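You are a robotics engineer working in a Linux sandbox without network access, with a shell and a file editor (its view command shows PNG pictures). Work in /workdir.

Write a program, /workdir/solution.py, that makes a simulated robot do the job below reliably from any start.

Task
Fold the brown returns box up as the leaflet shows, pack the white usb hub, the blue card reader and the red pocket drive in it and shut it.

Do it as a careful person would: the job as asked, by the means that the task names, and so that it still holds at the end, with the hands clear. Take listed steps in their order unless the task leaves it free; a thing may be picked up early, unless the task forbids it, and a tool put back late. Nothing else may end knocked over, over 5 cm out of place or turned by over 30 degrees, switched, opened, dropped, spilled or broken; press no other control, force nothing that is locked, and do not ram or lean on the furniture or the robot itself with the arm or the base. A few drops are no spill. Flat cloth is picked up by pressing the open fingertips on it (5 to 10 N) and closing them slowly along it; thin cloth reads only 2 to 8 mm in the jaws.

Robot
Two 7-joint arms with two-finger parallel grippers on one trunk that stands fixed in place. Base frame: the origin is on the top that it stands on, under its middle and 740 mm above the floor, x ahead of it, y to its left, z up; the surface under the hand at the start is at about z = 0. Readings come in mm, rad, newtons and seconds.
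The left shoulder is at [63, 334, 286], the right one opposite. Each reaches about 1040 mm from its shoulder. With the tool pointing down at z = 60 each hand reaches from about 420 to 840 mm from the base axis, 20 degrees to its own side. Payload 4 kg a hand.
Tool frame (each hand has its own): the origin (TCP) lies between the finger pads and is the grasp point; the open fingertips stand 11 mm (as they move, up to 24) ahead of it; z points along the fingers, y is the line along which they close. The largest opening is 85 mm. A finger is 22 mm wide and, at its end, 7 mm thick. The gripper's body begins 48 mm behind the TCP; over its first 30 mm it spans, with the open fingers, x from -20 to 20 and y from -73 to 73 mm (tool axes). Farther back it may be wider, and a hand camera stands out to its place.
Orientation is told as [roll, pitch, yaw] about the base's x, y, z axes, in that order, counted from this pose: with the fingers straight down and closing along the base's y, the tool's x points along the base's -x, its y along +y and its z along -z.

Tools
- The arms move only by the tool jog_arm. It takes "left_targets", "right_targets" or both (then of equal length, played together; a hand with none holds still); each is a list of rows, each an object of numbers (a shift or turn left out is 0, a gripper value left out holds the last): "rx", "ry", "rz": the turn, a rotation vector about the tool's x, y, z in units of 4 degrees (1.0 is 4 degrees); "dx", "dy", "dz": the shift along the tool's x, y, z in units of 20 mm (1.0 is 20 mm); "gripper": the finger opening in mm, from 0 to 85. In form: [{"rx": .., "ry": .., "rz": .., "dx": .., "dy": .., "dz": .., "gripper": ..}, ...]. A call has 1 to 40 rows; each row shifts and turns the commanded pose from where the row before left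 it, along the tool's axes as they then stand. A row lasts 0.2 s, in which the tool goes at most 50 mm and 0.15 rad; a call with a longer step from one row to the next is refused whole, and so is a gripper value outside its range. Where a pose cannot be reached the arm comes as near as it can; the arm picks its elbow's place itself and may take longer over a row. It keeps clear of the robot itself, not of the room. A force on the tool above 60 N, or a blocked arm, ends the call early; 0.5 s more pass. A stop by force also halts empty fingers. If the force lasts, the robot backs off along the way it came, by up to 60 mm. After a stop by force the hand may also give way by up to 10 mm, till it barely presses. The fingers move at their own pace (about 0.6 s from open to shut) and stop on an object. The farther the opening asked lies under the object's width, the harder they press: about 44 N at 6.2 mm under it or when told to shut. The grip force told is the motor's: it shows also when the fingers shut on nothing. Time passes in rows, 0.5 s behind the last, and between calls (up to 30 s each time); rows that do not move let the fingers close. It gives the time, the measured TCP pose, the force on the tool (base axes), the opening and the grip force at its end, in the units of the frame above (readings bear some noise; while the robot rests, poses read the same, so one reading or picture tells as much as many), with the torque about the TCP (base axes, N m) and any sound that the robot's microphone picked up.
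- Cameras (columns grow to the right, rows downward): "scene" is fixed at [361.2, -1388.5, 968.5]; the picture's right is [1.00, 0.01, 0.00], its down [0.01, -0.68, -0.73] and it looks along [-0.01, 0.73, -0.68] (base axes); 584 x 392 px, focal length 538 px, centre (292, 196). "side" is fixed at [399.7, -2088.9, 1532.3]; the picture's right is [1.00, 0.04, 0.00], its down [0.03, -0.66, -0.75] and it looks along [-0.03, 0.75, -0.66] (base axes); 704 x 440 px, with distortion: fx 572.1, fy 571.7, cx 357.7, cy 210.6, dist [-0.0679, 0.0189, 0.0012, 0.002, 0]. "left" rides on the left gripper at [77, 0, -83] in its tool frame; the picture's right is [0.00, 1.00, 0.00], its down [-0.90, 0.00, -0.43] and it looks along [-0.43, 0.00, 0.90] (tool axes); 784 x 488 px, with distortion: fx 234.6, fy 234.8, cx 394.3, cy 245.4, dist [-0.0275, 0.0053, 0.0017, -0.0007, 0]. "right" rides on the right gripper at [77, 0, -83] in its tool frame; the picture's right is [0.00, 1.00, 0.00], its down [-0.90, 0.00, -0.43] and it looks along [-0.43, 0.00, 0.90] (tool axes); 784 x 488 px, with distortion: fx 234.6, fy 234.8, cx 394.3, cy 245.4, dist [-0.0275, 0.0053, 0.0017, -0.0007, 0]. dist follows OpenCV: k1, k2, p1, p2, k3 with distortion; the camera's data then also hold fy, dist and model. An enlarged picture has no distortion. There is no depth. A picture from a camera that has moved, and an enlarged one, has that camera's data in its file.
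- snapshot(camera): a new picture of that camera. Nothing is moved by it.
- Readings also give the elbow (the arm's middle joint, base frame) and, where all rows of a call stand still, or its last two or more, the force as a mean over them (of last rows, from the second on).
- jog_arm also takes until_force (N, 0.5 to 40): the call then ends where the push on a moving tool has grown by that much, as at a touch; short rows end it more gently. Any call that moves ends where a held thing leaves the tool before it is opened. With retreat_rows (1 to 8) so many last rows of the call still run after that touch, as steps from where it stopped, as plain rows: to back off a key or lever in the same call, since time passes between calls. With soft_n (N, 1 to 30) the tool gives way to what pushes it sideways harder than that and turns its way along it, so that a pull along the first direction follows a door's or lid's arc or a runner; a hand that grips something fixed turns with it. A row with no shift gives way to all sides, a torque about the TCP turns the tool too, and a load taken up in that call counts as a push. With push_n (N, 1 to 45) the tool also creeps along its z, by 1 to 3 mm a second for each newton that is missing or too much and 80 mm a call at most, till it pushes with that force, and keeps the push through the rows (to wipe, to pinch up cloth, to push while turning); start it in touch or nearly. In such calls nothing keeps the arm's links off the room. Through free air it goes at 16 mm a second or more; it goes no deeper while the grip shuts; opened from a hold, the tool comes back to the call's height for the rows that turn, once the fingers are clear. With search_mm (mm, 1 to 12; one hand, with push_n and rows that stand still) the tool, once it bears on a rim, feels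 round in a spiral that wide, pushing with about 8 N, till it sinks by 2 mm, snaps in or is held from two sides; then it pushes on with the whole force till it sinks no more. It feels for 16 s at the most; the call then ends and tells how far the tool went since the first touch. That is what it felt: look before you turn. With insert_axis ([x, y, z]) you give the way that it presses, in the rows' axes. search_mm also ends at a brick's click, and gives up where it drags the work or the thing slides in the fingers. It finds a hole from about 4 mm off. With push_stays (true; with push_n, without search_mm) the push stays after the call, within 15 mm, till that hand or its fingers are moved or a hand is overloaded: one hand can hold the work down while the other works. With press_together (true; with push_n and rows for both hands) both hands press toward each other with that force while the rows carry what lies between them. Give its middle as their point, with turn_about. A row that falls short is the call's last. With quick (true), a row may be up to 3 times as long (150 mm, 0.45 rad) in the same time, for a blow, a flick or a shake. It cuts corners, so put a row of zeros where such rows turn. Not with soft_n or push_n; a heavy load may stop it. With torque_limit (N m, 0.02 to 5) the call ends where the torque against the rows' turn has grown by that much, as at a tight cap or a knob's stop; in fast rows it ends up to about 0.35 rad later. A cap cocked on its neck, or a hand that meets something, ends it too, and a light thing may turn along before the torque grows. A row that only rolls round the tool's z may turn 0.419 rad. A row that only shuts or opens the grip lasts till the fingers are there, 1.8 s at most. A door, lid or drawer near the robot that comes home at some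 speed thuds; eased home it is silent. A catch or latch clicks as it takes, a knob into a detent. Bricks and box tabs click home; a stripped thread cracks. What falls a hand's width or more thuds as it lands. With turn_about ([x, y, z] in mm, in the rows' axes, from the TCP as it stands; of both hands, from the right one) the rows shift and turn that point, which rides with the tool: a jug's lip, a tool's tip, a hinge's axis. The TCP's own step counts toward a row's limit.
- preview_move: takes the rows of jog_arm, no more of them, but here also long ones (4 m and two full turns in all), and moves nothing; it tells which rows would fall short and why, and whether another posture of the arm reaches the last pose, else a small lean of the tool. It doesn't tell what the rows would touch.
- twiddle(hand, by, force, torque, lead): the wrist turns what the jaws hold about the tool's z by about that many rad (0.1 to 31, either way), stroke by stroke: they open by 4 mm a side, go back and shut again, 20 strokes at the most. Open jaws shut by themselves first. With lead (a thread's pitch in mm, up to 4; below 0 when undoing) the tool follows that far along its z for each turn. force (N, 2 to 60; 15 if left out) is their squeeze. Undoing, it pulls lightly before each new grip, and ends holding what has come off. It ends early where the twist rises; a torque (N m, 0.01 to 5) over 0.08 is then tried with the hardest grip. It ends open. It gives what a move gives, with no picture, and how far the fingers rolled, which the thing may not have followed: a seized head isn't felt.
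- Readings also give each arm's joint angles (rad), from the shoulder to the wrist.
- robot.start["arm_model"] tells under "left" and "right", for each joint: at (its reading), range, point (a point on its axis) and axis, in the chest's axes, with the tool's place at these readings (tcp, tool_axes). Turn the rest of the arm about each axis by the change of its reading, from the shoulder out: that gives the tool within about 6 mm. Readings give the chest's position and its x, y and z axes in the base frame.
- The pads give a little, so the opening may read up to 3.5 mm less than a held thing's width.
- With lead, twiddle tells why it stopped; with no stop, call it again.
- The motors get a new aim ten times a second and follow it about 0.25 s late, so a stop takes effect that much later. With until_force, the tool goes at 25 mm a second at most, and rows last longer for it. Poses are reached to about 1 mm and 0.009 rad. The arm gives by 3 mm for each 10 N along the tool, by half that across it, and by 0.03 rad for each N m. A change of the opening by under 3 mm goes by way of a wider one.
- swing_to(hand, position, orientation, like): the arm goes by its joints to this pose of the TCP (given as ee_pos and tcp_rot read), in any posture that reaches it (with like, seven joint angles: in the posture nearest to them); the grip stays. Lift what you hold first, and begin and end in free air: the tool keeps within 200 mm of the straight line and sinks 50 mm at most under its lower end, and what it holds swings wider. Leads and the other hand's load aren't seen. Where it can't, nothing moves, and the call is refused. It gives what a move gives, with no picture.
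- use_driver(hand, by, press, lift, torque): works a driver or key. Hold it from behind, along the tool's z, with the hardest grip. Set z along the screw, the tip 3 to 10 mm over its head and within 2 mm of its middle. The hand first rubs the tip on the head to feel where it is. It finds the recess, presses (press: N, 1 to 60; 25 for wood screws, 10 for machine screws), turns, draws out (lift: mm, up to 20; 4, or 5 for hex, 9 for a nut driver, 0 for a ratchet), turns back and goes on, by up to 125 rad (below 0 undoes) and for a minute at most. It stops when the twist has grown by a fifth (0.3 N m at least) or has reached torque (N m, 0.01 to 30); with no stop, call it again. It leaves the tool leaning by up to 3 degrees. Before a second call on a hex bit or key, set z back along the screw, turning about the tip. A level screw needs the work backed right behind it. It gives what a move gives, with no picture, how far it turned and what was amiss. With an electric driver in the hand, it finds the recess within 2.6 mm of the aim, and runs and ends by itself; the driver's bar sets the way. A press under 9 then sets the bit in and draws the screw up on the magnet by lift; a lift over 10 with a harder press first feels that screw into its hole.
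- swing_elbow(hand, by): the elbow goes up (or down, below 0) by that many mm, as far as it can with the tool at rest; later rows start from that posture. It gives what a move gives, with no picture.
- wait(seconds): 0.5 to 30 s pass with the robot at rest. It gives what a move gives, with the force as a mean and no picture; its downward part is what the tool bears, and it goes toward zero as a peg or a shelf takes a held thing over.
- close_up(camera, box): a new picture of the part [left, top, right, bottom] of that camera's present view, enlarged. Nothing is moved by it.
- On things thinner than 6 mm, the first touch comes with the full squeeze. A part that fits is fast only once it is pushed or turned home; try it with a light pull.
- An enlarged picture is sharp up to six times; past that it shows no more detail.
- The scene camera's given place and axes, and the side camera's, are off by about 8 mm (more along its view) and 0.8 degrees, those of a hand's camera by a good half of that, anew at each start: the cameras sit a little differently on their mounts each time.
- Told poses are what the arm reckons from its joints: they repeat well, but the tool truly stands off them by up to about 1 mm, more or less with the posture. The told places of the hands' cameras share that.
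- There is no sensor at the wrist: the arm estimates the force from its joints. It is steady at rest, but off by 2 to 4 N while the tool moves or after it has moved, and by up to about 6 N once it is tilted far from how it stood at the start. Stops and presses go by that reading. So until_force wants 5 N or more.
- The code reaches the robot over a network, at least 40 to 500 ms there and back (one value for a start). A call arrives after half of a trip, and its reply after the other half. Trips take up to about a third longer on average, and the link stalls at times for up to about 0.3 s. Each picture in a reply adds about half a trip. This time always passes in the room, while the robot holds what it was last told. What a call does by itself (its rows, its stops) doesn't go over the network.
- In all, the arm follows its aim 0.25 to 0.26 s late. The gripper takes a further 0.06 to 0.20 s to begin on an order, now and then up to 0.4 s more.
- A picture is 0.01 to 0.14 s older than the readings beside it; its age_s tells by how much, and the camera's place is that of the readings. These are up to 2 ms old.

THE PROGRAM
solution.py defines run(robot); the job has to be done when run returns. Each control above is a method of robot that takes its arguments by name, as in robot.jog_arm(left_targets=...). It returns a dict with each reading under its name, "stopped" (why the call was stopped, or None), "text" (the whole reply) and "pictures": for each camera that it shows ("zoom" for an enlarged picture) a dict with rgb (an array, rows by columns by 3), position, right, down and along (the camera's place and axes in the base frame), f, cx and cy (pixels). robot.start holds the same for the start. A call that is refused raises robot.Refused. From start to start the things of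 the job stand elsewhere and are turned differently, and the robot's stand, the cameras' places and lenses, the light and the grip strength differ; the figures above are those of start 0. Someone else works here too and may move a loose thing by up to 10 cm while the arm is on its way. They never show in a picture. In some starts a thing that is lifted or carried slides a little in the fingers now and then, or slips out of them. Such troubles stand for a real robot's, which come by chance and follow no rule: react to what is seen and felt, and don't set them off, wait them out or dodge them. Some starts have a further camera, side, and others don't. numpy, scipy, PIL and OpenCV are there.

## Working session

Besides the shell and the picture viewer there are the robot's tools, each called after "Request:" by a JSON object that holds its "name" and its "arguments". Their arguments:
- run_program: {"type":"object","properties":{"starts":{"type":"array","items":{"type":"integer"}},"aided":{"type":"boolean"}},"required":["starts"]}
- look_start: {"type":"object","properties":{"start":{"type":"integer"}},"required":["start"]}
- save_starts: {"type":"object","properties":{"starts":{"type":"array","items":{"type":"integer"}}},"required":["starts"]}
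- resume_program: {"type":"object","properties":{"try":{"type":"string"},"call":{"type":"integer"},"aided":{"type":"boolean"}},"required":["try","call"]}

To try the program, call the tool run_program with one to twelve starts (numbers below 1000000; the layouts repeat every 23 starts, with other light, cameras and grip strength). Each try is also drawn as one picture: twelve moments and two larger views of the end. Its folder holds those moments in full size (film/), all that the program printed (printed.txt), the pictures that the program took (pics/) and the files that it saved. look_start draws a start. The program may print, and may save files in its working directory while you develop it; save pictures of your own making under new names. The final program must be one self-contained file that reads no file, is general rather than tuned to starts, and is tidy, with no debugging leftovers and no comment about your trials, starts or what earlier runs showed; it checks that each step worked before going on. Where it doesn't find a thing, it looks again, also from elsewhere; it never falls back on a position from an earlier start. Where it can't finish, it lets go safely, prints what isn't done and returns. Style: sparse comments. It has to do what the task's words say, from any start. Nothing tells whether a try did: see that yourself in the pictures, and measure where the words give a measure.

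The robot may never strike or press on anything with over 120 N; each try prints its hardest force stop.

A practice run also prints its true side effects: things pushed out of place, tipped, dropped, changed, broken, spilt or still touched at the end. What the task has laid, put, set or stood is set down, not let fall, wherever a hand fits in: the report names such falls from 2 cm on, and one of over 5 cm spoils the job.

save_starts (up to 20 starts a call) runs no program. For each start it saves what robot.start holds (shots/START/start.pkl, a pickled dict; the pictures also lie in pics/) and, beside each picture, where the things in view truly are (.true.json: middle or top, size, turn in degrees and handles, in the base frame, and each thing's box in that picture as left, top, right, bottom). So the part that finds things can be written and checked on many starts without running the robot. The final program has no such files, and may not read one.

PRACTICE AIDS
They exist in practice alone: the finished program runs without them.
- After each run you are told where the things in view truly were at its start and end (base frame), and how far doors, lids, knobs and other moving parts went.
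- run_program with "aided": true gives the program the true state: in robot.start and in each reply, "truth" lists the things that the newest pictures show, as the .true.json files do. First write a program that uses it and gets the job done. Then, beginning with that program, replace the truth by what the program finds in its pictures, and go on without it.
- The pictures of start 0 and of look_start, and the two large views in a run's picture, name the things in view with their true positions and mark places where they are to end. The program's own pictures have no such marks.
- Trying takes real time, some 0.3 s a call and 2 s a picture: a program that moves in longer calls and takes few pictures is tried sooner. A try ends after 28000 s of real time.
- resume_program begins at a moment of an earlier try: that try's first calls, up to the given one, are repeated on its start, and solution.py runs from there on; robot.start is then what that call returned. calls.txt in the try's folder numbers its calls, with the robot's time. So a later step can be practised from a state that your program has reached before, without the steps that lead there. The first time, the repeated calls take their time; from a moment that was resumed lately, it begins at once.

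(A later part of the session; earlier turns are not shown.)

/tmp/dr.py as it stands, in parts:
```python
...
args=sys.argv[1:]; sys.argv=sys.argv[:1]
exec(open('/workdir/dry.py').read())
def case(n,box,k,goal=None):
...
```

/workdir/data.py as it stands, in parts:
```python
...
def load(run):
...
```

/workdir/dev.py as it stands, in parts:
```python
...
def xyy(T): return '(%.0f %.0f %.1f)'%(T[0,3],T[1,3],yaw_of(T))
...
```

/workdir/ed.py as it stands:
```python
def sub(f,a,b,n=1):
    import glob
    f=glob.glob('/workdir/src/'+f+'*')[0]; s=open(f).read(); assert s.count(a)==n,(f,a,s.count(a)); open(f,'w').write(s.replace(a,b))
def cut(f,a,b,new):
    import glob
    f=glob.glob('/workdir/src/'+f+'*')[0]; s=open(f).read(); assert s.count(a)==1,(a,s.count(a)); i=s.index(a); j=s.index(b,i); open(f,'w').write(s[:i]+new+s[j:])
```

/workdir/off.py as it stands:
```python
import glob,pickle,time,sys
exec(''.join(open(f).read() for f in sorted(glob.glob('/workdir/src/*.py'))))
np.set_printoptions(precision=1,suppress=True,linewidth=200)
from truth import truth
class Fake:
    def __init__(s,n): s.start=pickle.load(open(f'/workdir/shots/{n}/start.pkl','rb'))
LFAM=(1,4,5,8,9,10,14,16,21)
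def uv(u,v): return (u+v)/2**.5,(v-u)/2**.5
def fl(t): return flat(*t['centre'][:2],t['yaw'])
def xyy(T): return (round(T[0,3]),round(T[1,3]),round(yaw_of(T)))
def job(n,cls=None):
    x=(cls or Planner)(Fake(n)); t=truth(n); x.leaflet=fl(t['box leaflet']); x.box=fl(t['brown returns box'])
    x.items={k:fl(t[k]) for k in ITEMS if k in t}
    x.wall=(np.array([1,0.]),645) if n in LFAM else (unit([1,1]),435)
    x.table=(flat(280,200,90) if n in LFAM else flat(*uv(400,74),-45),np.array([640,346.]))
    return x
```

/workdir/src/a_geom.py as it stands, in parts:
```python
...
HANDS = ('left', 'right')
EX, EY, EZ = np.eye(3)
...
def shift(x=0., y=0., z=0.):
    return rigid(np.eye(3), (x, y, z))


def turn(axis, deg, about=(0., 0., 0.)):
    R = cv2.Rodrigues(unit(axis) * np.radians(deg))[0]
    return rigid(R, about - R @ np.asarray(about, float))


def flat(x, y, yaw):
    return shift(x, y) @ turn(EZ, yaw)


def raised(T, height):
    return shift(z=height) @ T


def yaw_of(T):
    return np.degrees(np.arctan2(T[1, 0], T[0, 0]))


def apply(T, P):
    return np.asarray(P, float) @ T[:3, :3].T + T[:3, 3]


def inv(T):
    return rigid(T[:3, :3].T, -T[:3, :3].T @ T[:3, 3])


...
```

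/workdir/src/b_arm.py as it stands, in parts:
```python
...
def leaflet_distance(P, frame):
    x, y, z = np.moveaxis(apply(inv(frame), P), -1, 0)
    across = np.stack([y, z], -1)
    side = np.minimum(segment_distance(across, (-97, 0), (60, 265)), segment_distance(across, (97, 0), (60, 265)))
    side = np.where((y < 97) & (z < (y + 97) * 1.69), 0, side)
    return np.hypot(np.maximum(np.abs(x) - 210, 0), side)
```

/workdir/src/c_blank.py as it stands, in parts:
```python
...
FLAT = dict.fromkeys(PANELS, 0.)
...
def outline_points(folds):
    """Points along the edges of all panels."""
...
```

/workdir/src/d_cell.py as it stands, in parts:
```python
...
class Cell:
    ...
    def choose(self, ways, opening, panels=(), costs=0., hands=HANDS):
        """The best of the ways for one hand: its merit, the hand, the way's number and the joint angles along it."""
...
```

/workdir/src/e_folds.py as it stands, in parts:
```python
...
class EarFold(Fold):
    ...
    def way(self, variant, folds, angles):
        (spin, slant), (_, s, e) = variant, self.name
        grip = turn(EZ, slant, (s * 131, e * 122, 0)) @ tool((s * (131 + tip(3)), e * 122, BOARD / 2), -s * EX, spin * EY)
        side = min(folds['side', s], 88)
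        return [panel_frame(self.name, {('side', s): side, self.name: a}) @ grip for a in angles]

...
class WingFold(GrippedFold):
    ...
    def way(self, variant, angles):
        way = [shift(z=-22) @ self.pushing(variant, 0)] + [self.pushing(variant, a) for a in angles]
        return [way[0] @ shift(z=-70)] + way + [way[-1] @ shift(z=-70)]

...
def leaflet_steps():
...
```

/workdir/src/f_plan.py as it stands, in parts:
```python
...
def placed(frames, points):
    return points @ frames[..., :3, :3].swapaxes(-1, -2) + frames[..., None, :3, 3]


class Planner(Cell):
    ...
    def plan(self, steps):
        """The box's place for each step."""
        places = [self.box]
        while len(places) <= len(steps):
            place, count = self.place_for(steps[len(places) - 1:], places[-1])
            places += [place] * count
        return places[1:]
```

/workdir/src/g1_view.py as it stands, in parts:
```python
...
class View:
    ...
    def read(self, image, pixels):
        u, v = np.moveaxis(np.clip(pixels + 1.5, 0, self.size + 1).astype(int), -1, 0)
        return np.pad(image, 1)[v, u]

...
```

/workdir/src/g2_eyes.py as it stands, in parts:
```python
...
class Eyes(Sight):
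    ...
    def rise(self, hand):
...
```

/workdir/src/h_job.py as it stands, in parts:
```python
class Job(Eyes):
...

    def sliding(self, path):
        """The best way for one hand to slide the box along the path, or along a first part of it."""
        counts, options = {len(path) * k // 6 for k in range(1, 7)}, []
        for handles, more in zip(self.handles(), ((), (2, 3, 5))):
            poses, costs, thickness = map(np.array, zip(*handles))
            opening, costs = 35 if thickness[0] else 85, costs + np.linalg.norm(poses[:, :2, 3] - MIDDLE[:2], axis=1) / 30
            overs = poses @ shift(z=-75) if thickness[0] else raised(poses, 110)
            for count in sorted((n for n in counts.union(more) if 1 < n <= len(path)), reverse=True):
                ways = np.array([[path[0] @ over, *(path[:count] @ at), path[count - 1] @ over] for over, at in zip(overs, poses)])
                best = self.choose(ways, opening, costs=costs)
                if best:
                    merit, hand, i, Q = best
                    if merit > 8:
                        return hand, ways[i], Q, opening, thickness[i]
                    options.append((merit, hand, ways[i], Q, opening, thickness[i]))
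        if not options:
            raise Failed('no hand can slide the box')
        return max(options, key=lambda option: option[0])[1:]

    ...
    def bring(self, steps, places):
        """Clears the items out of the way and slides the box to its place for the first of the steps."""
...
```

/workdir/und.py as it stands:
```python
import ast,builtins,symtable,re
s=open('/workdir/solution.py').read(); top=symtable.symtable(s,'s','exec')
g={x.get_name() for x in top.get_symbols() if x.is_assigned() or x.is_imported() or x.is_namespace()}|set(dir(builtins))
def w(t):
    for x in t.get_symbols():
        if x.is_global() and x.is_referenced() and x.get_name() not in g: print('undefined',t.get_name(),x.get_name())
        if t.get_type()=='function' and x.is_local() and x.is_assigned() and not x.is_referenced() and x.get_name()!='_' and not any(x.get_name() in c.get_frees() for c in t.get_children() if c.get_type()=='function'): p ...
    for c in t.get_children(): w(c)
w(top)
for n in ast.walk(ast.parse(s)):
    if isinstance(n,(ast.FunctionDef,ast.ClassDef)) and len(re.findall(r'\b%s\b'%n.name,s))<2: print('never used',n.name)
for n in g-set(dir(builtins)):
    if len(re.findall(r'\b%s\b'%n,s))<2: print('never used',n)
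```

```bash
cd /workdir && cat > /tmp/e.py <<'E'
import sys; sys.path.insert(0,'/workdir')
from ed import *
sub('h',"""                best = self.choose(ways, opening, costs=costs)
                if best:
                    merit, hand, i, Q = best""","""                best = self.choose(ways, opening, costs=costs + (0 if thickness[0] else 30 * self.brushes(path[0], ways)))
                if best:
                    merit, hand, i, Q = best""")
sub('h',"""    def sliding(self, path):""","""    def brushes(self, start, ways):
        \"\"\"For each way of the hand, in how many steps the blank would meet the leaflet if it followed without turning.\"\"\"
        drawn = ways[:, 2:-1, None, :3, 3] - ways[:, 1:2, None, :3, 3]
        return (leaflet_distance(apply(start, outline_points(self.folds)) + drawn, self.leaflet).min(2) < 5).sum(1)

    def sliding(self, path):""")
E
python3 /tmp/e.py; grep -n "def leaflet_distance" -A12 src/*.py; grep -n "def choose" -A32 src/d_cell.py; grep -n "def drag" -A16 src/*.py; cat /tmp/dr.py; cat dry.py
```

```text
src/b_arm.py:107:def leaflet_distance(P, frame):
src/b_arm.py-108-    x, y, z = np.moveaxis(apply(inv(frame), P), -1, 0)
src/b_arm.py-109-    across = np.stack([y, z], -1)
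src/b_arm.py-110-    side = np.minimum(segment_distance(across, (-97, 0), (60, 265)), segment_distance(across, (97, 0), (60, 265)))
src/b_arm.py-111-    side = np.where((y < 97) & (z < (y + 97) * 1.69), 0, side)
src/b_arm.py-112-    return np.hypot(np.maximum(np.abs(x) - 210, 0), side)
251:    def choose(self, ways, opening, panels=(), costs=0., hands=HANDS):
252-        """The best of the ways for one hand: its merit, the hand, the way's number and the joint angles along it."""
253-        best = None
254-        for hand in hands:
255-            Q, margin = self.rate(hand, ways, opening, panels)
256-            merit = margin - 2 * np.abs(Q[:, 0] - self.joints(hand)).max(1) - np.resize(costs, len(Q))
257-            merit -= np.clip(30 - self.mutual(hand, Q[:, 0], opening), 0, 60) / 5
258-            i = np.argmax(np.where(margin > 3, merit, -np.inf))
259-            if margin[i] > 3 and (best is None or merit[i] > best[0]):
260-                best = merit[i], hand, i % len(ways), Q[i]
261-        return best
262-
263-    def begin(self, hand, T, Q, opening, points=NOWHERE):
264-        """Clears the way Q of the other arm and goes to its first pose T."""
265-        self.make_way(other(hand), Q, points=points)
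266-        self.grip(hand, opening)
267-        self.travel(hand, T, Q[0])
src/d_cell.py:98:    def drag(self, hand, way, force):
src/d_cell.py-99-        """Presses on what lies under the first pose and takes it along the others."""
src/d_cell.py-100-        self.touch(hand, way[0])
src/d_cell.py-101-        self.press(hand, force, stays=False)
src/d_cell.py-102-        self.move(hand, way[1:], pace=(10, .05), push_n=force, insert_axis=self.downward(hand))
src/d_cell.py-103-
src/d_cell.py-104-    def give(self, hand):
src/d_cell.py-105-        """The shift that makes up for how far the arm gives under its present load."""
src/d_cell.py-106-        return shift(*self.aim[hand][:3, 3] - self.pose(hand)[:3, 3])
src/d_cell.py-107-
src/d_cell.py-108-    def leave(self, hand, height=45):
src/d_cell.py-109-        T = raised(self.pose(hand), height)
src/d_cell.py-110-        self.move(hand, [T, T @ shift(z=-55)])
src/d_cell.py-111-
src/d_cell.py-112-    def swing(self, hand, T, q):
src/d_cell.py-113-        turned = Rot.from_matrix(T[:3, :3] @ TOOL_DOWN).as_euler('xyz')
src/d_cell.py-114-        try:
import sys
args=sys.argv[1:]; sys.argv=sys.argv[:1]
exec(open('/workdir/dry.py').read())
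def case(n,box,k,goal=None):
    S=leaflet_steps(); x=job(n,Dry); x.swings=0; x.box=box; x.folds=dict(S[k].folds); x.items={}; globals()['n']=n
    for h in HANDS: x.rise(h)
    t=time.time()
    P=goal if goal is not None else x.place_for(S[k:],x.box)[0]
    print('goal',xyy(P)); 
    try: x.bring(S[k:k+1],[P]); print('OK',xyy(x.box),time.time()-t)
    except Failed as e: print('FAILED',e,xyy(x.box))
for a in args: eval(a)
"""Dry run of the logic: no pictures, motion is exact."""
from off import *
import traceback
class Bot(Fake):
    class Refused(Exception): pass
class Dry(Job):
    log=[]
    def trace(s,tag,h,*a):
        if tag in('transfer','slide'): print('   ',tag,*a,flush=True)
    def setq(s,hand,q):
        P,_,R=s.arms[hand].forward(q[None]); s.state[hand+'_joint angles']=q.tolist(); s.state[hand+'_ee_pos']=P[0,7]
        s.state[hand+'_tcp_rot']=Rot.from_matrix(R[0]@TOOL_DOWN).as_euler('xyz')
    def swing(s,hand,T,q): s.setq(hand,q); s.aim[hand]=T; s.swings+=1
    def attempt(s,hand,way,opening=None,pace=None,holding=False,**o):
        way=list(way); steps=[T for a,b in zip([s.aim[hand]]+way,way) for T in between(a,b,1+int(apart(a,b)[0]/60+apart(a,b)[1]/.3))]
        Q,room=s.arms[hand].follow(np.array([steps]),start=s.joints(hand))
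        if room[0]<-.3: print('      reach?',room[0],s.expected,[f.name for f in traceback.extract_stack()[-4:-1]])
        s.setq(hand,Q[0,-1]); s.aim[hand]=way[-1]
        if opening is not None: s.asked[hand]=s.state[hand+'_opening']=float(np.ravel(opening)[-1])
    def clasp(s,hand,width): s.asked[hand]=0; s.state[hand+'_opening']=width
    def wait(s,t): pass
    def touch(s,hand,T): s.attempt(hand,[T]); return 0
    def press(s,*a,**k): pass
    def shoot(s,c): return True
    def glance(s,h): return s.box
    def spot(s,n,h): return True
    def calibrate(s,scales):
        v=[view for hand in HANDS for view in s.box_views([hand],scales)]; print('    calib views',len(v)); return v
    def overlook(s):
        s.folds={**s.folds,**s.expected}; s.expected={}
        aslant = [s.box[:3, :3] @ apply(turn(EZ, bearing), 280 * EX) for bearing in range(-20, 201, 20)]
        if not next(s.box_views(offsets=aslant if s.folds['lid'] > 60 else None),None): print('no view')
    def make(s,fold):
        def perform(job,hand,v): job.attempt(hand,list(job.box@np.array(fold.outline(v))))
        fold.perform=perform; fold.take_hold=lambda job,hand,way: job.attempt(hand,way[1:])
        super().make(fold); s.clicks=2; print('  made',fold.name,flush=True) if fold.name=='lid' else 0
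    def travel(s,hand,T,q,alone=False):
        try: super().travel(hand,T,q,alone)
        except Failed as e:
            a=s.joints(hand); g=lambda q:'room %.0f mutual %.0f free %.0f'%(s.room_gap(hand,*s.arms[hand].spheres(q,s.opening(hand))),s.mutual(hand,q,s.opening(hand)),s.free_space(hand,q[None])[0])
            print('     X',hand,alone,[f.name for f in traceback.extract_stack()[-5:-1]],'from',s.pose(hand)[:3,3],a,g(a),'to',T[:3,3],q,g(q),'other',s.pose(other(hand))[:3,3],s.joints(other(hand)),flush=True)
            pickle.dump((hand,T,q,dict(s.__dict__)),open('/tmp/stuck_%d_%d.pkl'%(n,s.swings),'wb')); raise
import os
for n in map(int,sys.argv[1:]):
    steps=leaflet_steps(); x=job(n,Dry); x.swings=0; t=time.time(); print('START',n,flush=True)
    try:
        for h in HANDS: x.rise(h)
        x.calibrate((1,1,1))
        f=f'/tmp/dplan{n}.pkl'
        if not os.path.exists(f): pickle.dump(x.plan(steps),open(f,'wb'))
        P=pickle.load(open(f,'rb')); print('  plan',*[(k,xyy(p)) for k,(p,q) in enumerate(zip(P,[None]+P)) if p is not q],flush=True); t=time.time()
        x.work(steps,P); print('  OK',n,x.swings,'%.0fs'%(time.time()-t),flush=True)
    except Exception as e: print('  FAILED',n,repr(e)); traceback.print_exc(file=sys.stdout) if not isinstance(e,Failed) else 0
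```

```bash
cd /workdir && ./m eyes >/dev/null; cat > /tmp/lag.py <<'E'
import sys
args=sys.argv[1:]; sys.argv=sys.argv[:1]
exec(open('/workdir/dry.py').read())
class Lag(Dry):
    def trace(s,tag,h,*a):
        if tag=='slide': s.last=a
    def drag(s,hand,way,force):
        super().drag(hand,way,force)
        if force!=12: return
        at=inv(s.box)@way[0]; B=s.box; g=99; rate=.1 if abs(way[0][2,2])<.99 else .2
        for a,b in zip(way,way[1:]):
            want=(yaw_of(b@inv(at))-yaw_of(B)+180)%360-180; d=np.linalg.norm(b[:3,3]-a[:3,3])
            B=shift(*b[:3,3]-a[:3,3])@turn(EZ,np.clip(want,-rate*d,rate*d),a[:3,3])@B
            g=min(g,leaflet_distance(apply(B,outline_points(FLAT)),s.leaflet).min())
        s.real=B; print('   drag',s.last[:3],s.last[4],'->',xyy(B),'wanted',xyy(way[-1]@inv(at)),'gap %.0f'%g,flush=True)
    def overlook(s):
        if getattr(s,'real',None) is not None: s.box=s.real; s.real=None
        super().overlook()
for n in map(int,args):
    steps=leaflet_steps(); x=job(n,Lag); x.swings=0; t=time.time(); print('START',n,xyy(x.box),flush=True)
    for h in HANDS: x.rise(h)
    f=f'/tmp/dplan{n}.pkl'
    if not os.path.exists(f): pickle.dump(x.plan(steps),open(f,'wb'))
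    P=pickle.load(open(f,'rb')); print('  plan',*[(k,xyy(p)) for k,(p,q) in enumerate(zip(P,[None]+P)) if p is not q],flush=True)
    if n==1: P[0]=flat(392,582,134.9)
    for k in range(3):
        try: x.bring(steps,P); print('  OK',xyy(x.box),'%.0fs'%(time.time()-t),flush=True); break
        except Failed as e: print('  FAILED',e,flush=True)
E
ls /tmp/dplan*; (timeout 280 python3 /tmp/lag.py 1 3 5 7 9 11 > /tmp/lag1.txt 2>&1 &) ; timeout 280 python3 /tmp/lag.py 0 2 4 6 8 10 > /tmp/lag2.txt 2>&1; sleep 5; cat /tmp/lag1.txt /tmp/lag2.txt
```

```text
/tmp/dplan0.pkl
/tmp/dplan18.pkl
START 1 (147, 180, 6)
  plan (0, (378, 592, 135)) (9, (331, 507, 68)) (10, (444, 587, 128)) (11, (244, 329, 172)) (12, (219, 178, -142)) (13, (268, 189, -172))
   drag ('right', 11, 34) [   0.  -120.    13.9] -> (163, 411, 26) wanted (163, 411, 26) gap 32
   drag ('left', 24, 24) [80.7 35.7 17.2] -> (294, 527, 56) wanted (392, 582, 135) gap 0
   drag ('left', 16, 16) [  0.  -30.   13.9] -> (383, 603, 89) wanted (392, 582, 135) gap 4
   drag ('left', 9, 9) [ 0.  40.  13.9] -> (403, 562, 101) wanted (392, 582, 135) gap 48
   drag ('left', 8, 8) [ 0.  40.  13.9] -> (400, 571, 116) wanted (392, 582, 135) gap 30
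   drag ('left', 3, 3) [ 0.  40.  13.9] -> (399, 572, 116) wanted (392, 582, 135) gap 36
  OK (399, 572, 116) 148s
START 3 (250, -263, 55)
  plan (0, (486, -461, 45)) (10, (532, -419, 90)) (12, (339, -303, 172))
   drag ('right', 17, 17) [   0.  -120.    13.9] -> (486, -461, 45) wanted (486, -461, 45) gap 15
  OK (486, -461, 45) 124s
START 5 (115, 156, 10)
START 0 (245, -365, 54)
  plan (0, (424, -523, 38)) (9, (396, -494, 38)) (10, (433, -469, 83)) (11, (492, -568, 53)) (12, (369, -374, 120)) (13, (303, -359, -180))
   drag ('right', 11, 11) [  -0.  -120.    13.9] -> (424, -523, 37) wanted (424, -523, 38) gap 34
  OK (424, -523, 37) 57s
START 2 (243, -404, 33)
  plan (0, (444, -503, 45)) (9, (322, -349, -157)) (10, (476, -447, 90)) (11, (584, -470, 68)) (12, (402, -404, 135)) (13, (345, -401, -180))
```

```bash
cd /workdir && pkill -f lag.py; cat > /tmp/e.py <<'E'
import sys; sys.path.insert(0,'/workdir')
from ed import *
cut('h',"    def brushes(self, start, ways):","    def sliding(self, path):",'''    def brushes(self, path, point):
        """In how many steps so far the blank, drawn by this point, might meet the leaflet: it may turn less than asked."""
        yaws = np.unwrap([yaw_of(T) for T in path], period=360)
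        turns = np.array([[flat(0, 0, yaw) for yaw in yaws + lag * (yaws[0] - yaws)] for lag in (.25, .5, .75, 1)])
        P = placed(turns, outline_points(self.folds) - point) + placed(path, point[None])
        return np.cumsum(leaflet_distance(P, self.leaflet).min((0, 2)) < 5)

''')
sub('h',"""costs=costs + (0 if thickness[0] else 30 * self.brushes(path[0], ways)))""","""costs=costs + 30 * brushes[:, count - 1])""")
sub('h',"""            overs = poses @ shift(z=-75) if thickness[0] else raised(poses, 110)
""","""            overs = poses @ shift(z=-75) if thickness[0] else raised(poses, 110)
            brushes = np.array([self.brushes(path, at[:3, 3] * (1, 1, 0)) * (not thickness[0]) for at in poses])
""")
E
python3 /tmp/e.py; ./m eyes; grep -n "def brushes" -A32 src/h_job.py; (timeout 200 python3 /tmp/lag.py 1 > /tmp/lag1.txt 2>&1 &) ; timeout 100 python3 /tmp/lag.py 0 2 3 18 > /tmp/lag2.txt 2>&1; sleep 5; cat /tmp/lag1.txt /tmp/lag2.txt
```

```text
93:    def brushes(self, path, point):
94-        """In how many steps so far the blank, drawn by this point, might meet the leaflet: it may turn less than asked."""
95-        yaws = np.unwrap([yaw_of(T) for T in path], period=360)
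96-        turns = np.array([[flat(0, 0, yaw) for yaw in yaws + lag * (yaws[0] - yaws)] for lag in (.25, .5, .75, 1)])
97-        P = placed(turns, outline_points(self.folds) - point) + placed(path, point[None])
98-        return np.cumsum(leaflet_distance(P, self.leaflet).min((0, 2)) < 5)
99-
100-    def sliding(self, path):
101-        """The best way for one hand to slide the box along the path, or along a first part of it."""
102-        counts, options = {len(path) * k // 6 for k in range(1, 7)}, []
103-        for handles, more in zip(self.handles(), ((), (2, 3, 5))):
104-            poses, costs, thickness = map(np.array, zip(*handles))
105-            opening, costs = 35 if thickness[0] else 85, costs + np.linalg.norm(poses[:, :2, 3] - MIDDLE[:2], axis=1) / 30
106-            overs = poses @ shift(z=-75) if thickness[0] else raised(poses, 110)
107-            brushes = np.array([self.brushes(path, at[:3, 3] * (1, 1, 0)) * (not thickness[0]) for at in poses])
108-            for count in sorted((n for n in counts.union(more) if 1 < n <= len(path)), reverse=True):
109-                ways = np.array([[path[0] @ over, *(path[:count] @ at), path[count - 1] @ over] for over, at in zip(overs, poses)])
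110-                best = self.choose(ways, opening, costs=costs + 30 * brushes[:, count - 1])
111-                if best:
112-                    merit, hand, i, Q = best
113-                    if merit > 8:
114-                        return hand, ways[i], Q, opening, thickness[i]
115-                    options.append((merit, hand, ways[i], Q, opening, thickness[i]))
116-        if not options:
117-            raise Failed('no hand can slide the box')
118-        return max(options, key=lambda option: option[0])[1:]
119-
120-    def slide(self, path):
121-        hand, way, Q, opening, thickness = self.sliding(path)
122-        self.trace('slide', None, hand, len(way) - 2, len(path), thickness, (inv(path[0]) @ way[1])[:3, 3], way[1][:3, 2] * 10, self.rate(hand, way[None], opening)[1].max())
123-        path = path[:len(way) - 2]
124-        self.begin(hand, way[0], Q, opening, placed(path, outline_points(self.folds)).reshape(-1, 3) + 60 * EZ)
125-        self.glance(hand)
START 1 (147, 180, 6)
  plan (0, (378, 592, 135)) (9, (331, 507, 68)) (10, (444, 587, 128)) (11, (244, 329, 172)) (12, (219, 178, -142)) (13, (268, 189, -172))
   drag ('right', 11, 34) [   0.  -120.    13.9] -> (163, 411, 26) wanted (163, 411, 26) gap 32
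   drag ('left', 24, 24) [ 78.9 -40.   17.2] -> (292, 615, 62) wanted (392, 582, 135) gap 20
   drag ('left', 14, 14) [  0.  -30.   13.9] -> (383, 606, 85) wanted (392, 582, 135) gap 76
   drag ('left', 8, 8) [ 0.  40.  13.9] -> (403, 558, 97) wanted (392, 582, 135) gap 48
   drag ('left', 9, 9) [ 0.  40.  13.9] -> (401, 568, 111) wanted (392, 582, 135) gap 33
   drag ('left', 5, 5) [ 0.  40.  13.9] -> (400, 571, 116) wanted (392, 582, 135) gap 30
  OK (400, 571, 116) 35s
START 0 (245, -365, 54)
  plan (0, (424, -523, 38)) (9, (396, -494, 38)) (10, (433, -469, 83)) (11, (492, -568, 53)) (12, (369, -374, 120)) (13, (303, -359, -180))
   drag ('right', 11, 11) [  -0.  -120.    13.9] -> (424, -523, 37) wanted (424, -523, 38) gap 34
  OK (424, -523, 37) 57s
START 2 (243, -404, 33)
  plan (0, (444, -503, 45)) (9, (322, -349, -157)) (10, (476, -447, 90)) (11, (584, -470, 68)) (12, (402, -404, 135)) (13, (345, -401, -180))
```

```bash
cd /workdir && pkill -f lag.py; ./m final && python3 und.py | grep -v ^unused; cp solution.py bak/solution_077.py; cp -r src bak/src_077; grep -c "trace" solution.py; wc -l solution.py
```

```text
never used run
never used run
0
2084 solution.py
```

Request:
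{"name": "run_program", "arguments": {"starts": [324,325,326,327,328,329,330,331,332,333,345,346]}}

```text
start 324: the program ran to its end; ended at 1558 s after 607 calls; force stops 0; side effects: none; picture: runs/077_start324/film.png
truly, at the start (base frame, mm): brown returns box middle [243.0, -404.0, 2.0], turned 33.0 degrees; white usb hub middle [458.0, -654.0, 9.0], turned 87.0 degrees; brown returns box inside top [242.0, -403.0, 3.0], turned 33.0 degrees; blue card reader middle [512.0, -562.0, 9.0], turned 86.0 degrees; red pocket drive middle [633.0, -498.0, 8.0], turned -173.0 degrees; box leaflet middle [429.0, -115.0, 133.0], turned -39.0 degrees; brown returns box right front ear middle [404.0, -428.0, 2.0], turned to -0.0 degrees (shut 90.0, open 0.0); brown returns box wall top middle [317.0, -520.0, 2.0], turned to -0.0 degrees (shut 90.0, open 0.0); brown returns box front wall middle [301.0, -495.0, 2.0], turned to -0.0 degrees (shut 90.0, open 0.0); brown returns box inner wall middle [333.0, -545.0, 2.0], turned to -0.0 degrees (shut 90.0, open 0.0); brown returns box right side middle [346.0, -338.0, 2.0], turned to 0.0 degrees (shut 90.0, open 0.0); brown returns box left front ear middle [197.0, -561.0, 2.0], turned to -0.0 degrees (shut 90.0, open 0.0); brown returns box right back ear middle [288.0, -247.0, 2.0], turned to 0.0 degrees (shut 90.0, open 0.0); brown returns box left side middle [139.0, -471.0, 2.0], turned to 0.0 degrees (shut 90.0, open 0.0); brown returns box back wall middle [184.0, -313.0, 2.0], turned to -0.0 degrees (shut 90.0, open 0.0); brown returns box left back ear middle [81.0, -380.0, 2.0], turned to 0.0 degrees (shut 90.0, open 0.0)
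truly, at the end (base frame, mm): brown returns box middle [329.0, -370.0, 2.0], turned -172.0 degrees; white usb hub middle [340.0, -419.0, 12.0], turned -170.0 degrees; brown returns box inside top [330.0, -372.0, 3.0], turned -172.0 degrees; blue card reader middle [282.0, -368.0, 12.0], turned -171.0 degrees; red pocket drive middle [365.0, -355.0, 11.0], turned -172.0 degrees; brown returns box wall top middle [318.0, -293.0, 55.0], turned to 82.3 degrees (shut 90.0, open 0.0); brown returns box lid middle [330.0, -377.0, 51.0], turned to 94.7 degrees (shut 90.0, open 0.0); brown returns box inner wall middle [319.0, -297.0, 29.0], turned to 96.9 degrees (shut 90.0, open 0.0); brown returns box front wall middle [318.0, -290.0, 28.0], turned to 89.5 degrees (shut 90.0, open 0.0); brown returns box lid flap middle [319.0, -301.0, 26.0], turned to 85.1 degrees (shut 90.0, open 0.0); brown returns box left front ear middle [385.0, -283.0, 28.0], turned to 89.6 degrees (shut 90.0, open 0.0); brown returns box right front ear middle [252.0, -303.0, 28.0], turned to 89.6 degrees (shut 90.0, open 0.0); brown returns box left lid wing middle [420.0, -362.0, 31.0], turned to 94.6 degrees (shut 90.0, open 0.0); brown returns box left side middle [425.0, -357.0, 28.0], turned to 89.7 degrees (shut 90.0, open 0.0); brown returns box right lid wing middle [240.0, -388.0, 31.0], turned to 93.0 degrees (shut 90.0, open 0.0); brown returns box right side middle [234.0, -384.0, 28.0], turned to 89.7 degrees (shut 90.0, open 0.0)
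truly, parts that move: brown returns box right front ear turns from 90 (shut) to 0 (open) degrees: -0 at the start, -23.2 to 144.7 on the way, 89.6 at the end; brown returns box wall top turns from 90 (shut) to 0 (open) degrees: -0 at the start, -0 to 98.1 on the way, 82.3 at the end; brown returns box front wall turns from 90 (shut) to 0 (open) degrees: -0 at the start, -0 to 90.8 on the way, 89.5 at the end; brown returns box inner wall turns from 90 (shut) to 0 (open) degrees: -0 at the start, -0 to 109.6 on the way, 96.9 at the end; brown returns box right side turns from 90 (shut) to 0 (open) degrees: 0 at the start, 0 to 144.5 on the way, 89.7 at the end; brown returns box left front ear turns from 90 (shut) to 0 (open) degrees: -0 at the start, -27.1 to 145.8 on the way, 89.6 at the end; brown returns box right back ear turns from 90 (shut) to 0 (open) degrees: 0 at the start, -23.1 to 144 on the way, 89.5 at the end; brown returns box left side turns from 90 (shut) to 0 (open) degrees: 0 at the start, 0 to 145.9 on the way, 89.7 at the end
The box is folded, packed and shut.

start 325: the program ran to its end; ended at 1417 s after 544 calls; force stops 0; side effects: none; picture: runs/077_start325/film.png
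truly, at the start (base frame, mm): brown returns box middle [250.0, -263.0, 2.0], turned 55.0 degrees; white usb hub middle [393.0, -637.0, 9.0], turned -27.0 degrees; brown returns box inside top [248.0, -262.0, 3.0], turned 55.0 degrees; blue card reader middle [408.0, -495.0, 9.0], turned 69.0 degrees; red pocket drive middle [514.0, -371.0, 8.0], turned -109.0 degrees; box leaflet middle [475.0, -56.0, 133.0], turned -51.0 degrees; brown returns box right side middle [320.0, -162.0, 2.0], turned to 0.0 degrees (shut 90.0, open 0.0); brown returns box right back ear middle [231.0, -101.0, 2.0], turned to 0.0 degrees (shut 90.0, open 0.0); brown returns box inner wall middle [387.0, -359.0, 2.0], turned to -0.0 degrees (shut 90.0, open 0.0); brown returns box right front ear middle [408.0, -223.0, 2.0], turned to -0.0 degrees (shut 90.0, open 0.0); brown returns box wall top middle [363.0, -342.0, 2.0], turned to -0.0 degrees (shut 90.0, open 0.0); brown returns box left front ear middle [268.0, -425.0, 2.0], turned to -0.0 degrees (shut 90.0, open 0.0); brown returns box right lid wing middle [137.0, -48.0, 2.0], turned to 0.0 degrees (shut 90.0, open 0.0); brown returns box front wall middle [339.0, -325.0, 2.0], turned to -0.0 degrees (shut 90.0, open 0.0); brown returns box back wall middle [161.0, -201.0, 2.0], turned to -0.0 degrees (shut 90.0, open 0.0); brown returns box lid middle [76.0, -143.0, 2.0], turned to 0.0 degrees (shut 90.0, open 0.0)
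truly, at the end (base frame, mm): brown returns box middle [351.0, -347.0, 2.0], turned 165.0 degrees; white usb hub middle [336.0, -396.0, 12.0], turned -14.0 degrees; brown returns box inside top [350.0, -348.0, 3.0], turned 165.0 degrees; blue card reader middle [306.0, -328.0, 12.0], turned 166.0 degrees; red pocket drive middle [386.0, -346.0, 11.0], turned 165.0 degrees; brown returns box wall top middle [371.0, -271.0, 55.0], turned to 83.1 degrees (shut 90.0, open 0.0); brown returns box lid middle [349.0, -354.0, 52.0], turned to 94.5 degrees (shut 90.0, open 0.0); brown returns box inner wall middle [370.0, -274.0, 29.0], turned to 96.1 degrees (shut 90.0, open 0.0); brown returns box front wall middle [371.0, -268.0, 28.0], turned to 89.5 degrees (shut 90.0, open 0.0); brown returns box lid flap middle [368.0, -279.0, 26.0], turned to 85.3 degrees (shut 90.0, open 0.0); brown returns box right front ear middle [305.0, -254.0, 28.0], turned to 89.6 degrees (shut 90.0, open 0.0); brown returns box left front ear middle [436.0, -288.0, 28.0], turned to 89.6 degrees (shut 90.0, open 0.0); box leaflet middle [475.0, -56.0, 133.0], turned -51.0 degrees; brown returns box left lid wing middle [438.0, -375.0, 31.0], turned to 90.2 degrees (shut 90.0, open 0.0); brown returns box left side middle [444.0, -371.0, 28.0], turned to 89.7 degrees (shut 90.0, open 0.0); brown returns box right lid wing middle [261.0, -328.0, 31.0], turned to 92.3 degrees (shut 90.0, open 0.0)
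truly, parts that move: brown returns box right side turns from 90 (shut) to 0 (open) degrees: 0 at the start, 0 to 143.6 on the way, 89.7 at the end; brown returns box right back ear turns from 90 (shut) to 0 (open) degrees: 0 at the start, -20.7 to 144.6 on the way, 89.5 at the end; brown returns box inner wall turns from 90 (shut) to 0 (open) degrees: -0 at the start, -0 to 108.7 on the way, 96.1 at the end; brown returns box right front ear turns from 90 (shut) to 0 (open) degrees: -0 at the start, -20.8 to 144.9 on the way, 89.6 at the end; brown returns box wall top turns from 90 (shut) to 0 (open) degrees: -0 at the start, -0.1 to 98.1 on the way, 83.1 at the end; brown returns box left front ear turns from 90 (shut) to 0 (open) degrees: -0 at the start, -27.9 to 145.3 on the way, 89.6 at the end; brown returns box right lid wing turns from 90 (shut) to 0 (open) degrees: 0 at the start, 0 to 156.1 on the way, 92.3 at the end; brown returns box front wall turns from 90 (shut) to 0 (open) degrees: -0 at the start, -0 to 90.9 on the way, 89.5 at the end
The box is folded, packed and shut.

start 326: the program ran to its end; ended at 3644 s after 859 calls; force stops 0; side effects: none; picture: runs/077_start326/film.png
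truly, at the start (base frame, mm): brown returns box middle [146.0, 151.0, 2.0], turned -6.0 degrees; white usb hub middle [68.0, -182.0, 9.0], turned -55.0 degrees; brown returns box inside top [146.0, 153.0, 3.0], turned -6.0 degrees; blue card reader middle [336.0, -11.0, 9.0], turned -28.0 degrees; red pocket drive middle [178.0, -183.0, 8.0], turned -140.0 degrees; box leaflet middle [410.0, 271.0, 133.0], turned -88.0 degrees; brown returns box right back ear middle [280.0, 244.0, 2.0], turned to 0.0 degrees (shut 90.0, open 0.0); brown returns box right side middle [268.0, 138.0, 2.0], turned to 0.0 degrees (shut 90.0, open 0.0); brown returns box right lid wing middle [281.0, 352.0, 2.0], turned to 0.0 degrees (shut 90.0, open 0.0); brown returns box right front ear middle [256.0, 31.0, 2.0], turned to -0.0 degrees (shut 90.0, open 0.0); brown returns box back wall middle [158.0, 259.0, 2.0], turned to -0.0 degrees (shut 90.0, open 0.0); brown returns box lid middle [169.0, 361.0, 2.0], turned to 0.0 degrees (shut 90.0, open 0.0); brown returns box front wall middle [134.0, 44.0, 2.0], turned to -0.0 degrees (shut 90.0, open 0.0); brown returns box wall top middle [131.0, 14.0, 2.0], turned to -0.0 degrees (shut 90.0, open 0.0); brown returns box lid flap middle [180.0, 459.0, 2.0], turned to 0.0 degrees (shut 90.0, open 0.0); brown returns box inner wall middle [127.0, -15.0, 2.0], turned to -0.0 degrees (shut 90.0, open 0.0)
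truly, at the end (base frame, mm): brown returns box middle [136.0, 89.0, 2.0], turned 0.0 degrees; white usb hub middle [-18.0, -161.0, 9.0], turned -95.0 degrees; brown returns box inside top [136.0, 91.0, 3.0], turned 0.0 degrees; blue card reader middle [559.0, -2.0, 9.0], turned 0.0 degrees; red pocket drive middle [196.0, 597.0, 8.0], turned 90.0 degrees; brown returns box right front ear middle [259.0, -20.0, 2.0], turned to 0.2 degrees (shut 90.0, open 0.0); brown returns box inner wall middle [135.0, -79.0, 2.0], turned to -0.0 degrees (shut 90.0, open 0.0); brown returns box wall top middle [135.0, -49.0, 2.0], turned to 0.0 degrees (shut 90.0, open 0.0); brown returns box front wall middle [136.0, -19.0, 2.0], turned to 0.1 degrees (shut 90.0, open 0.0); brown returns box right side middle [260.0, 88.0, 2.0], turned to 0.3 degrees (shut 90.0, open 0.0); brown returns box right back ear middle [260.0, 195.0, 2.0], turned to 0.2 degrees (shut 90.0, open 0.0); brown returns box back wall middle [137.0, 197.0, 2.0], turned to 0.0 degrees (shut 90.0, open 0.0); box leaflet middle [410.0, 271.0, 133.0], turned -88.0 degrees; brown returns box right lid wing middle [251.0, 303.0, 2.0], turned to 0.1 degrees (shut 90.0, open 0.0); brown returns box lid middle [138.0, 300.0, 2.0], turned to -0.0 degrees (shut 90.0, open 0.0); brown returns box left front ear middle [13.0, -18.0, 2.0], turned to 0.2 degrees (shut 90.0, open 0.0)
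truly, parts that move: brown returns box right back ear turns from 90 (shut) to 0 (open) degrees: 0 at the start, 0 to 0.2 on the way, 0.2 at the end; brown returns box right side turns from 90 (shut) to 0 (open) degrees: 0 at the start, 0 to 0.3 on the way, 0.3 at the end; brown returns box right lid wing turns from 90 (shut) to 0 (open) degrees: 0 at the start, 0 to 0.1 on the way, 0.1 at the end; brown returns box right front ear turns from 90 (shut) to 0 (open) degrees: -0 at the start, -0 to 0.2 on the way, 0.2 at the end; brown returns box back wall turns from 90 (shut) to 0 (open) degrees: -0 at the start, -0 to 0.1 on the way, 0 at the end; brown returns box lid turns from 90 (shut) to 0 (open) degrees: 0 at the start, -0.1 to 0 on the way, -0 at the end; brown returns box front wall turns from 90 (shut) to 0 (open) degrees: -0 at the start, -0 to 0.1 on the way, 0.1 at the end; brown returns box wall top turns from 90 (shut) to 0 (open) degrees: -0 at the start, -0 to -0 on the way, 0 at the end
Trouble: the box does not get to its place
Trouble: the box does not get to its place
Trouble: the box does not get to its place
Trouble: the box does not get to its place
Trouble: the box does not get to its place
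Trouble: the box does not get to its place
The job is not done: the ('side', 1) is not folded
Not folded: [('side', 1), ('side', -1), ('ear', 1, -1), ('ear', -1, -1), ('ear', 1, 1), ('ear', -1, 1), 'front', 'rim', 'inner', 'back', ('wing', 1), ('wing', -1), 'flap', 'lid']
Not packed: ['red pocket drive', 'blue card reader', 'white usb hub']

start 327: the program ran to its end; ended at 1635 s after 635 calls; force stops 0; side effects: none; picture: runs/077_start327/film.png
truly, at the start (base frame, mm): brown returns box middle [115.0, 156.0, 2.0], turned 10.0 degrees; white usb hub middle [191.0, -254.0, 9.0], turned 161.0 degrees; brown returns box inside top [114.0, 158.0, 3.0], turned 10.0 degrees; blue card reader middle [208.0, -120.0, 9.0], turned 91.0 degrees; red pocket drive middle [354.0, -99.0, 8.0], turned 4.0 degrees; box leaflet middle [470.0, 247.0, 133.0], turned -103.0 degrees; brown returns box right side middle [236.0, 179.0, 2.0], turned to 0.0 degrees (shut 90.0, open 0.0); brown returns box right front ear middle [255.0, 73.0, 2.0], turned to -0.0 degrees (shut 90.0, open 0.0); brown returns box right back ear middle [216.0, 284.0, 2.0], turned to 0.0 degrees (shut 90.0, open 0.0); brown returns box right lid wing middle [186.0, 388.0, 2.0], turned to 0.0 degrees (shut 90.0, open 0.0); brown returns box front wall middle [134.0, 50.0, 2.0], turned to -0.0 degrees (shut 90.0, open 0.0); brown returns box wall top middle [140.0, 20.0, 2.0], turned to -0.0 degrees (shut 90.0, open 0.0); brown returns box back wall middle [95.0, 263.0, 2.0], turned to -0.0 degrees (shut 90.0, open 0.0); brown returns box inner wall middle [145.0, -8.0, 2.0], turned to -0.0 degrees (shut 90.0, open 0.0)
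truly, at the end (base frame, mm): brown returns box middle [330.0, -159.0, 2.0], turned 180.0 degrees; white usb hub middle [331.0, -209.0, 12.0], turned 180.0 degrees; brown returns box inside top [330.0, -160.0, 3.0], turned 180.0 degrees; blue card reader middle [287.0, -150.0, 12.0], turned 180.0 degrees; brown returns box lid middle [330.0, -166.0, 51.0], turned to 94.7 degrees (shut 90.0, open 0.0); brown returns box right lid wing middle [239.0, -163.0, 31.0], turned to 91.7 degrees (shut 90.0, open 0.0); brown returns box right side middle [234.0, -158.0, 28.0], turned to 89.7 degrees (shut 90.0, open 0.0); brown returns box wall top middle [331.0, -80.0, 55.0], turned to 82.9 degrees (shut 90.0, open 0.0); brown returns box right front ear middle [263.0, -80.0, 28.0], turned to 89.6 degrees (shut 90.0, open 0.0); brown returns box right back ear middle [263.0, -237.0, 28.0], turned to 89.5 degrees (shut 90.0, open 0.0); brown returns box inner wall middle [331.0, -84.0, 29.0], turned to 96.2 degrees (shut 90.0, open 0.0); brown returns box lid flap middle [331.0, -89.0, 26.0], turned to 85.1 degrees (shut 90.0, open 0.0); brown returns box front wall middle [331.0, -77.0, 28.0], turned to 89.5 degrees (shut 90.0, open 0.0); brown returns box back wall middle [330.0, -241.0, 28.0], turned to 87.8 degrees (shut 90.0, open 0.0); brown returns box left front ear middle [398.0, -80.0, 28.0], turned to 89.6 degrees (shut 90.0, open 0.0); brown returns box left back ear middle [397.0, -237.0, 28.0], turned to 89.5 degrees (shut 90.0, open 0.0)
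truly, parts that move: brown returns box right side turns from 90 (shut) to 0 (open) degrees: 0 at the start, 0 to 144.2 on the way, 89.7 at the end; brown returns box right front ear turns from 90 (shut) to 0 (open) degrees: -0 at the start, -22.2 to 145.1 on the way, 89.6 at the end; brown returns box right back ear turns from 90 (shut) to 0 (open) degrees: 0 at the start, -22.2 to 145 on the way, 89.5 at the end; brown returns box right lid wing turns from 90 (shut) to 0 (open) degrees: 0 at the start, 0 to 155.1 on the way, 91.7 at the end; brown returns box front wall turns from 90 (shut) to 0 (open) degrees: -0 at the start, -0.2 to 91.2 on the way, 89.5 at the end; brown returns box wall top turns from 90 (shut) to 0 (open) degrees: -0 at the start, -0.3 to 98.1 on the way, 82.9 at the end; brown returns box back wall turns from 90 (shut) to 0 (open) degrees: -0 at the start, -0.6 to 90.5 on the way, 87.8 at the end; brown returns box inner wall turns from 90 (shut) to 0 (open) degrees: -0 at the start, -0 to 108.7 on the way, 96.2 at the end
The box is folded, packed and shut.

start 328: the program ran to its end; ended at 1800 s after 705 calls; force stops 0; side effects: none; picture: runs/077_start328/film.png
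truly, at the start (base frame, mm): brown returns box middle [266.0, -412.0, 2.0], turned 58.0 degrees; white usb hub middle [490.0, -617.0, 9.0], turned -76.0 degrees; brown returns box inside top [265.0, -412.0, 3.0], turned 58.0 degrees; blue card reader middle [400.0, -687.0, 9.0], turned -31.0 degrees; red pocket drive middle [584.0, -559.0, 8.0], turned -35.0 degrees; box leaflet middle [464.0, -161.0, 133.0], turned -41.0 degrees; brown returns box inner wall middle [408.0, -502.0, 2.0], turned to -0.0 degrees (shut 90.0, open 0.0); brown returns box wall top middle [383.0, -486.0, 2.0], turned to -0.0 degrees (shut 90.0, open 0.0); brown returns box left front ear middle [292.0, -574.0, 2.0], turned to -0.0 degrees (shut 90.0, open 0.0); brown returns box front wall middle [358.0, -470.0, 2.0], turned to -0.0 degrees (shut 90.0, open 0.0); brown returns box left side middle [201.0, -517.0, 2.0], turned to 0.0 degrees (shut 90.0, open 0.0); brown returns box right front ear middle [423.0, -366.0, 2.0], turned to -0.0 degrees (shut 90.0, open 0.0); brown returns box right side middle [332.0, -308.0, 2.0], turned to 0.0 degrees (shut 90.0, open 0.0); brown returns box left back ear middle [110.0, -459.0, 2.0], turned to 0.0 degrees (shut 90.0, open 0.0)
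truly, at the end (base frame, mm): brown returns box middle [326.0, -369.0, 2.0], turned -172.0 degrees; white usb hub middle [331.0, -419.0, 12.0], turned -172.0 degrees; brown returns box inside top [326.0, -371.0, 3.0], turned -172.0 degrees; blue card reader middle [279.0, -368.0, 12.0], turned -172.0 degrees; red pocket drive middle [365.0, -352.0, 11.0], turned -174.0 degrees; brown returns box wall top middle [315.0, -291.0, 55.0], turned to 84.9 degrees (shut 90.0, open 0.0); brown returns box lid middle [327.0, -376.0, 51.0], turned to 94.3 degrees (shut 90.0, open 0.0); brown returns box inner wall middle [316.0, -295.0, 29.0], turned to 94.3 degrees (shut 90.0, open 0.0); brown returns box front wall middle [315.0, -288.0, 28.0], turned to 89.5 degrees (shut 90.0, open 0.0); brown returns box lid flap middle [317.0, -300.0, 26.0], turned to 85.6 degrees (shut 90.0, open 0.0); brown returns box left front ear middle [382.0, -282.0, 28.0], turned to 89.6 degrees (shut 90.0, open 0.0); brown returns box right front ear middle [249.0, -301.0, 28.0], turned to 89.6 degrees (shut 90.0, open 0.0); brown returns box left lid wing middle [416.0, -361.0, 31.0], turned to 94.0 degrees (shut 90.0, open 0.0); brown returns box left side middle [422.0, -356.0, 28.0], turned to 89.7 degrees (shut 90.0, open 0.0); brown returns box right lid wing middle [236.0, -386.0, 31.0], turned to 91.5 degrees (shut 90.0, open 0.0); brown returns box right side middle [230.0, -382.0, 28.0], turned to 89.7 degrees (shut 90.0, open 0.0)
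truly, parts that move: brown returns box inner wall turns from 90 (shut) to 0 (open) degrees: -0 at the start, -0.1 to 108.2 on the way, 94.3 at the end; brown returns box wall top turns from 90 (shut) to 0 (open) degrees: -0 at the start, -0 to 98.1 on the way, 84.9 at the end; brown returns box left front ear turns from 90 (shut) to 0 (open) degrees: -0 at the start, -27.4 to 145.5 on the way, 89.6 at the end; brown returns box front wall turns from 90 (shut) to 0 (open) degrees: -0 at the start, -0 to 91.4 on the way, 89.5 at the end; brown returns box left side turns from 90 (shut) to 0 (open) degrees: 0 at the start, 0 to 146 on the way, 89.7 at the end; brown returns box right front ear turns from 90 (shut) to 0 (open) degrees: -0 at the start, -23.8 to 145.7 on the way, 89.6 at the end; brown returns box right side turns from 90 (shut) to 0 (open) degrees: 0 at the start, 0 to 144.7 on the way, 89.7 at the end; brown returns box left back ear turns from 90 (shut) to 0 (open) degrees: 0 at the start, -27.4 to 145.5 on the way, 89.5 at the end
Trouble: the hands cannot get at the box where it lies
The box is folded, packed and shut.

start 329: the program ran to its end; ended at 1734 s after 604 calls; force stops 0; side effects: none; picture: runs/077_start329/film.png
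truly, at the start (base frame, mm): brown returns box middle [317.0, -439.0, 2.0], turned 58.0 degrees; white usb hub middle [454.0, -693.0, 9.0], turned 10.0 degrees; brown returns box inside top [315.0, -438.0, 3.0], turned 58.0 degrees; blue card reader middle [569.0, -571.0, 9.0], turned -89.0 degrees; red pocket drive middle [588.0, -451.0, 8.0], turned 118.0 degrees; box leaflet middle [497.0, -110.0, 133.0], turned -42.0 degrees; brown returns box wall top middle [434.0, -513.0, 2.0], turned to -0.0 degrees (shut 90.0, open 0.0); brown returns box front wall middle [408.0, -497.0, 2.0], turned to -0.0 degrees (shut 90.0, open 0.0); brown returns box inner wall middle [458.0, -528.0, 2.0], turned to -0.0 degrees (shut 90.0, open 0.0); brown returns box left front ear middle [342.0, -600.0, 2.0], turned to -0.0 degrees (shut 90.0, open 0.0); brown returns box right front ear middle [473.0, -392.0, 2.0], turned to -0.0 degrees (shut 90.0, open 0.0); brown returns box left side middle [251.0, -543.0, 2.0], turned to 0.0 degrees (shut 90.0, open 0.0); brown returns box right side middle [383.0, -335.0, 2.0], turned to 0.0 degrees (shut 90.0, open 0.0); brown returns box back wall middle [225.0, -381.0, 2.0], turned to -0.0 degrees (shut 90.0, open 0.0); brown returns box left back ear middle [160.0, -485.0, 2.0], turned to 0.0 degrees (shut 90.0, open 0.0); brown returns box right back ear middle [292.0, -277.0, 2.0], turned to 0.0 degrees (shut 90.0, open 0.0)
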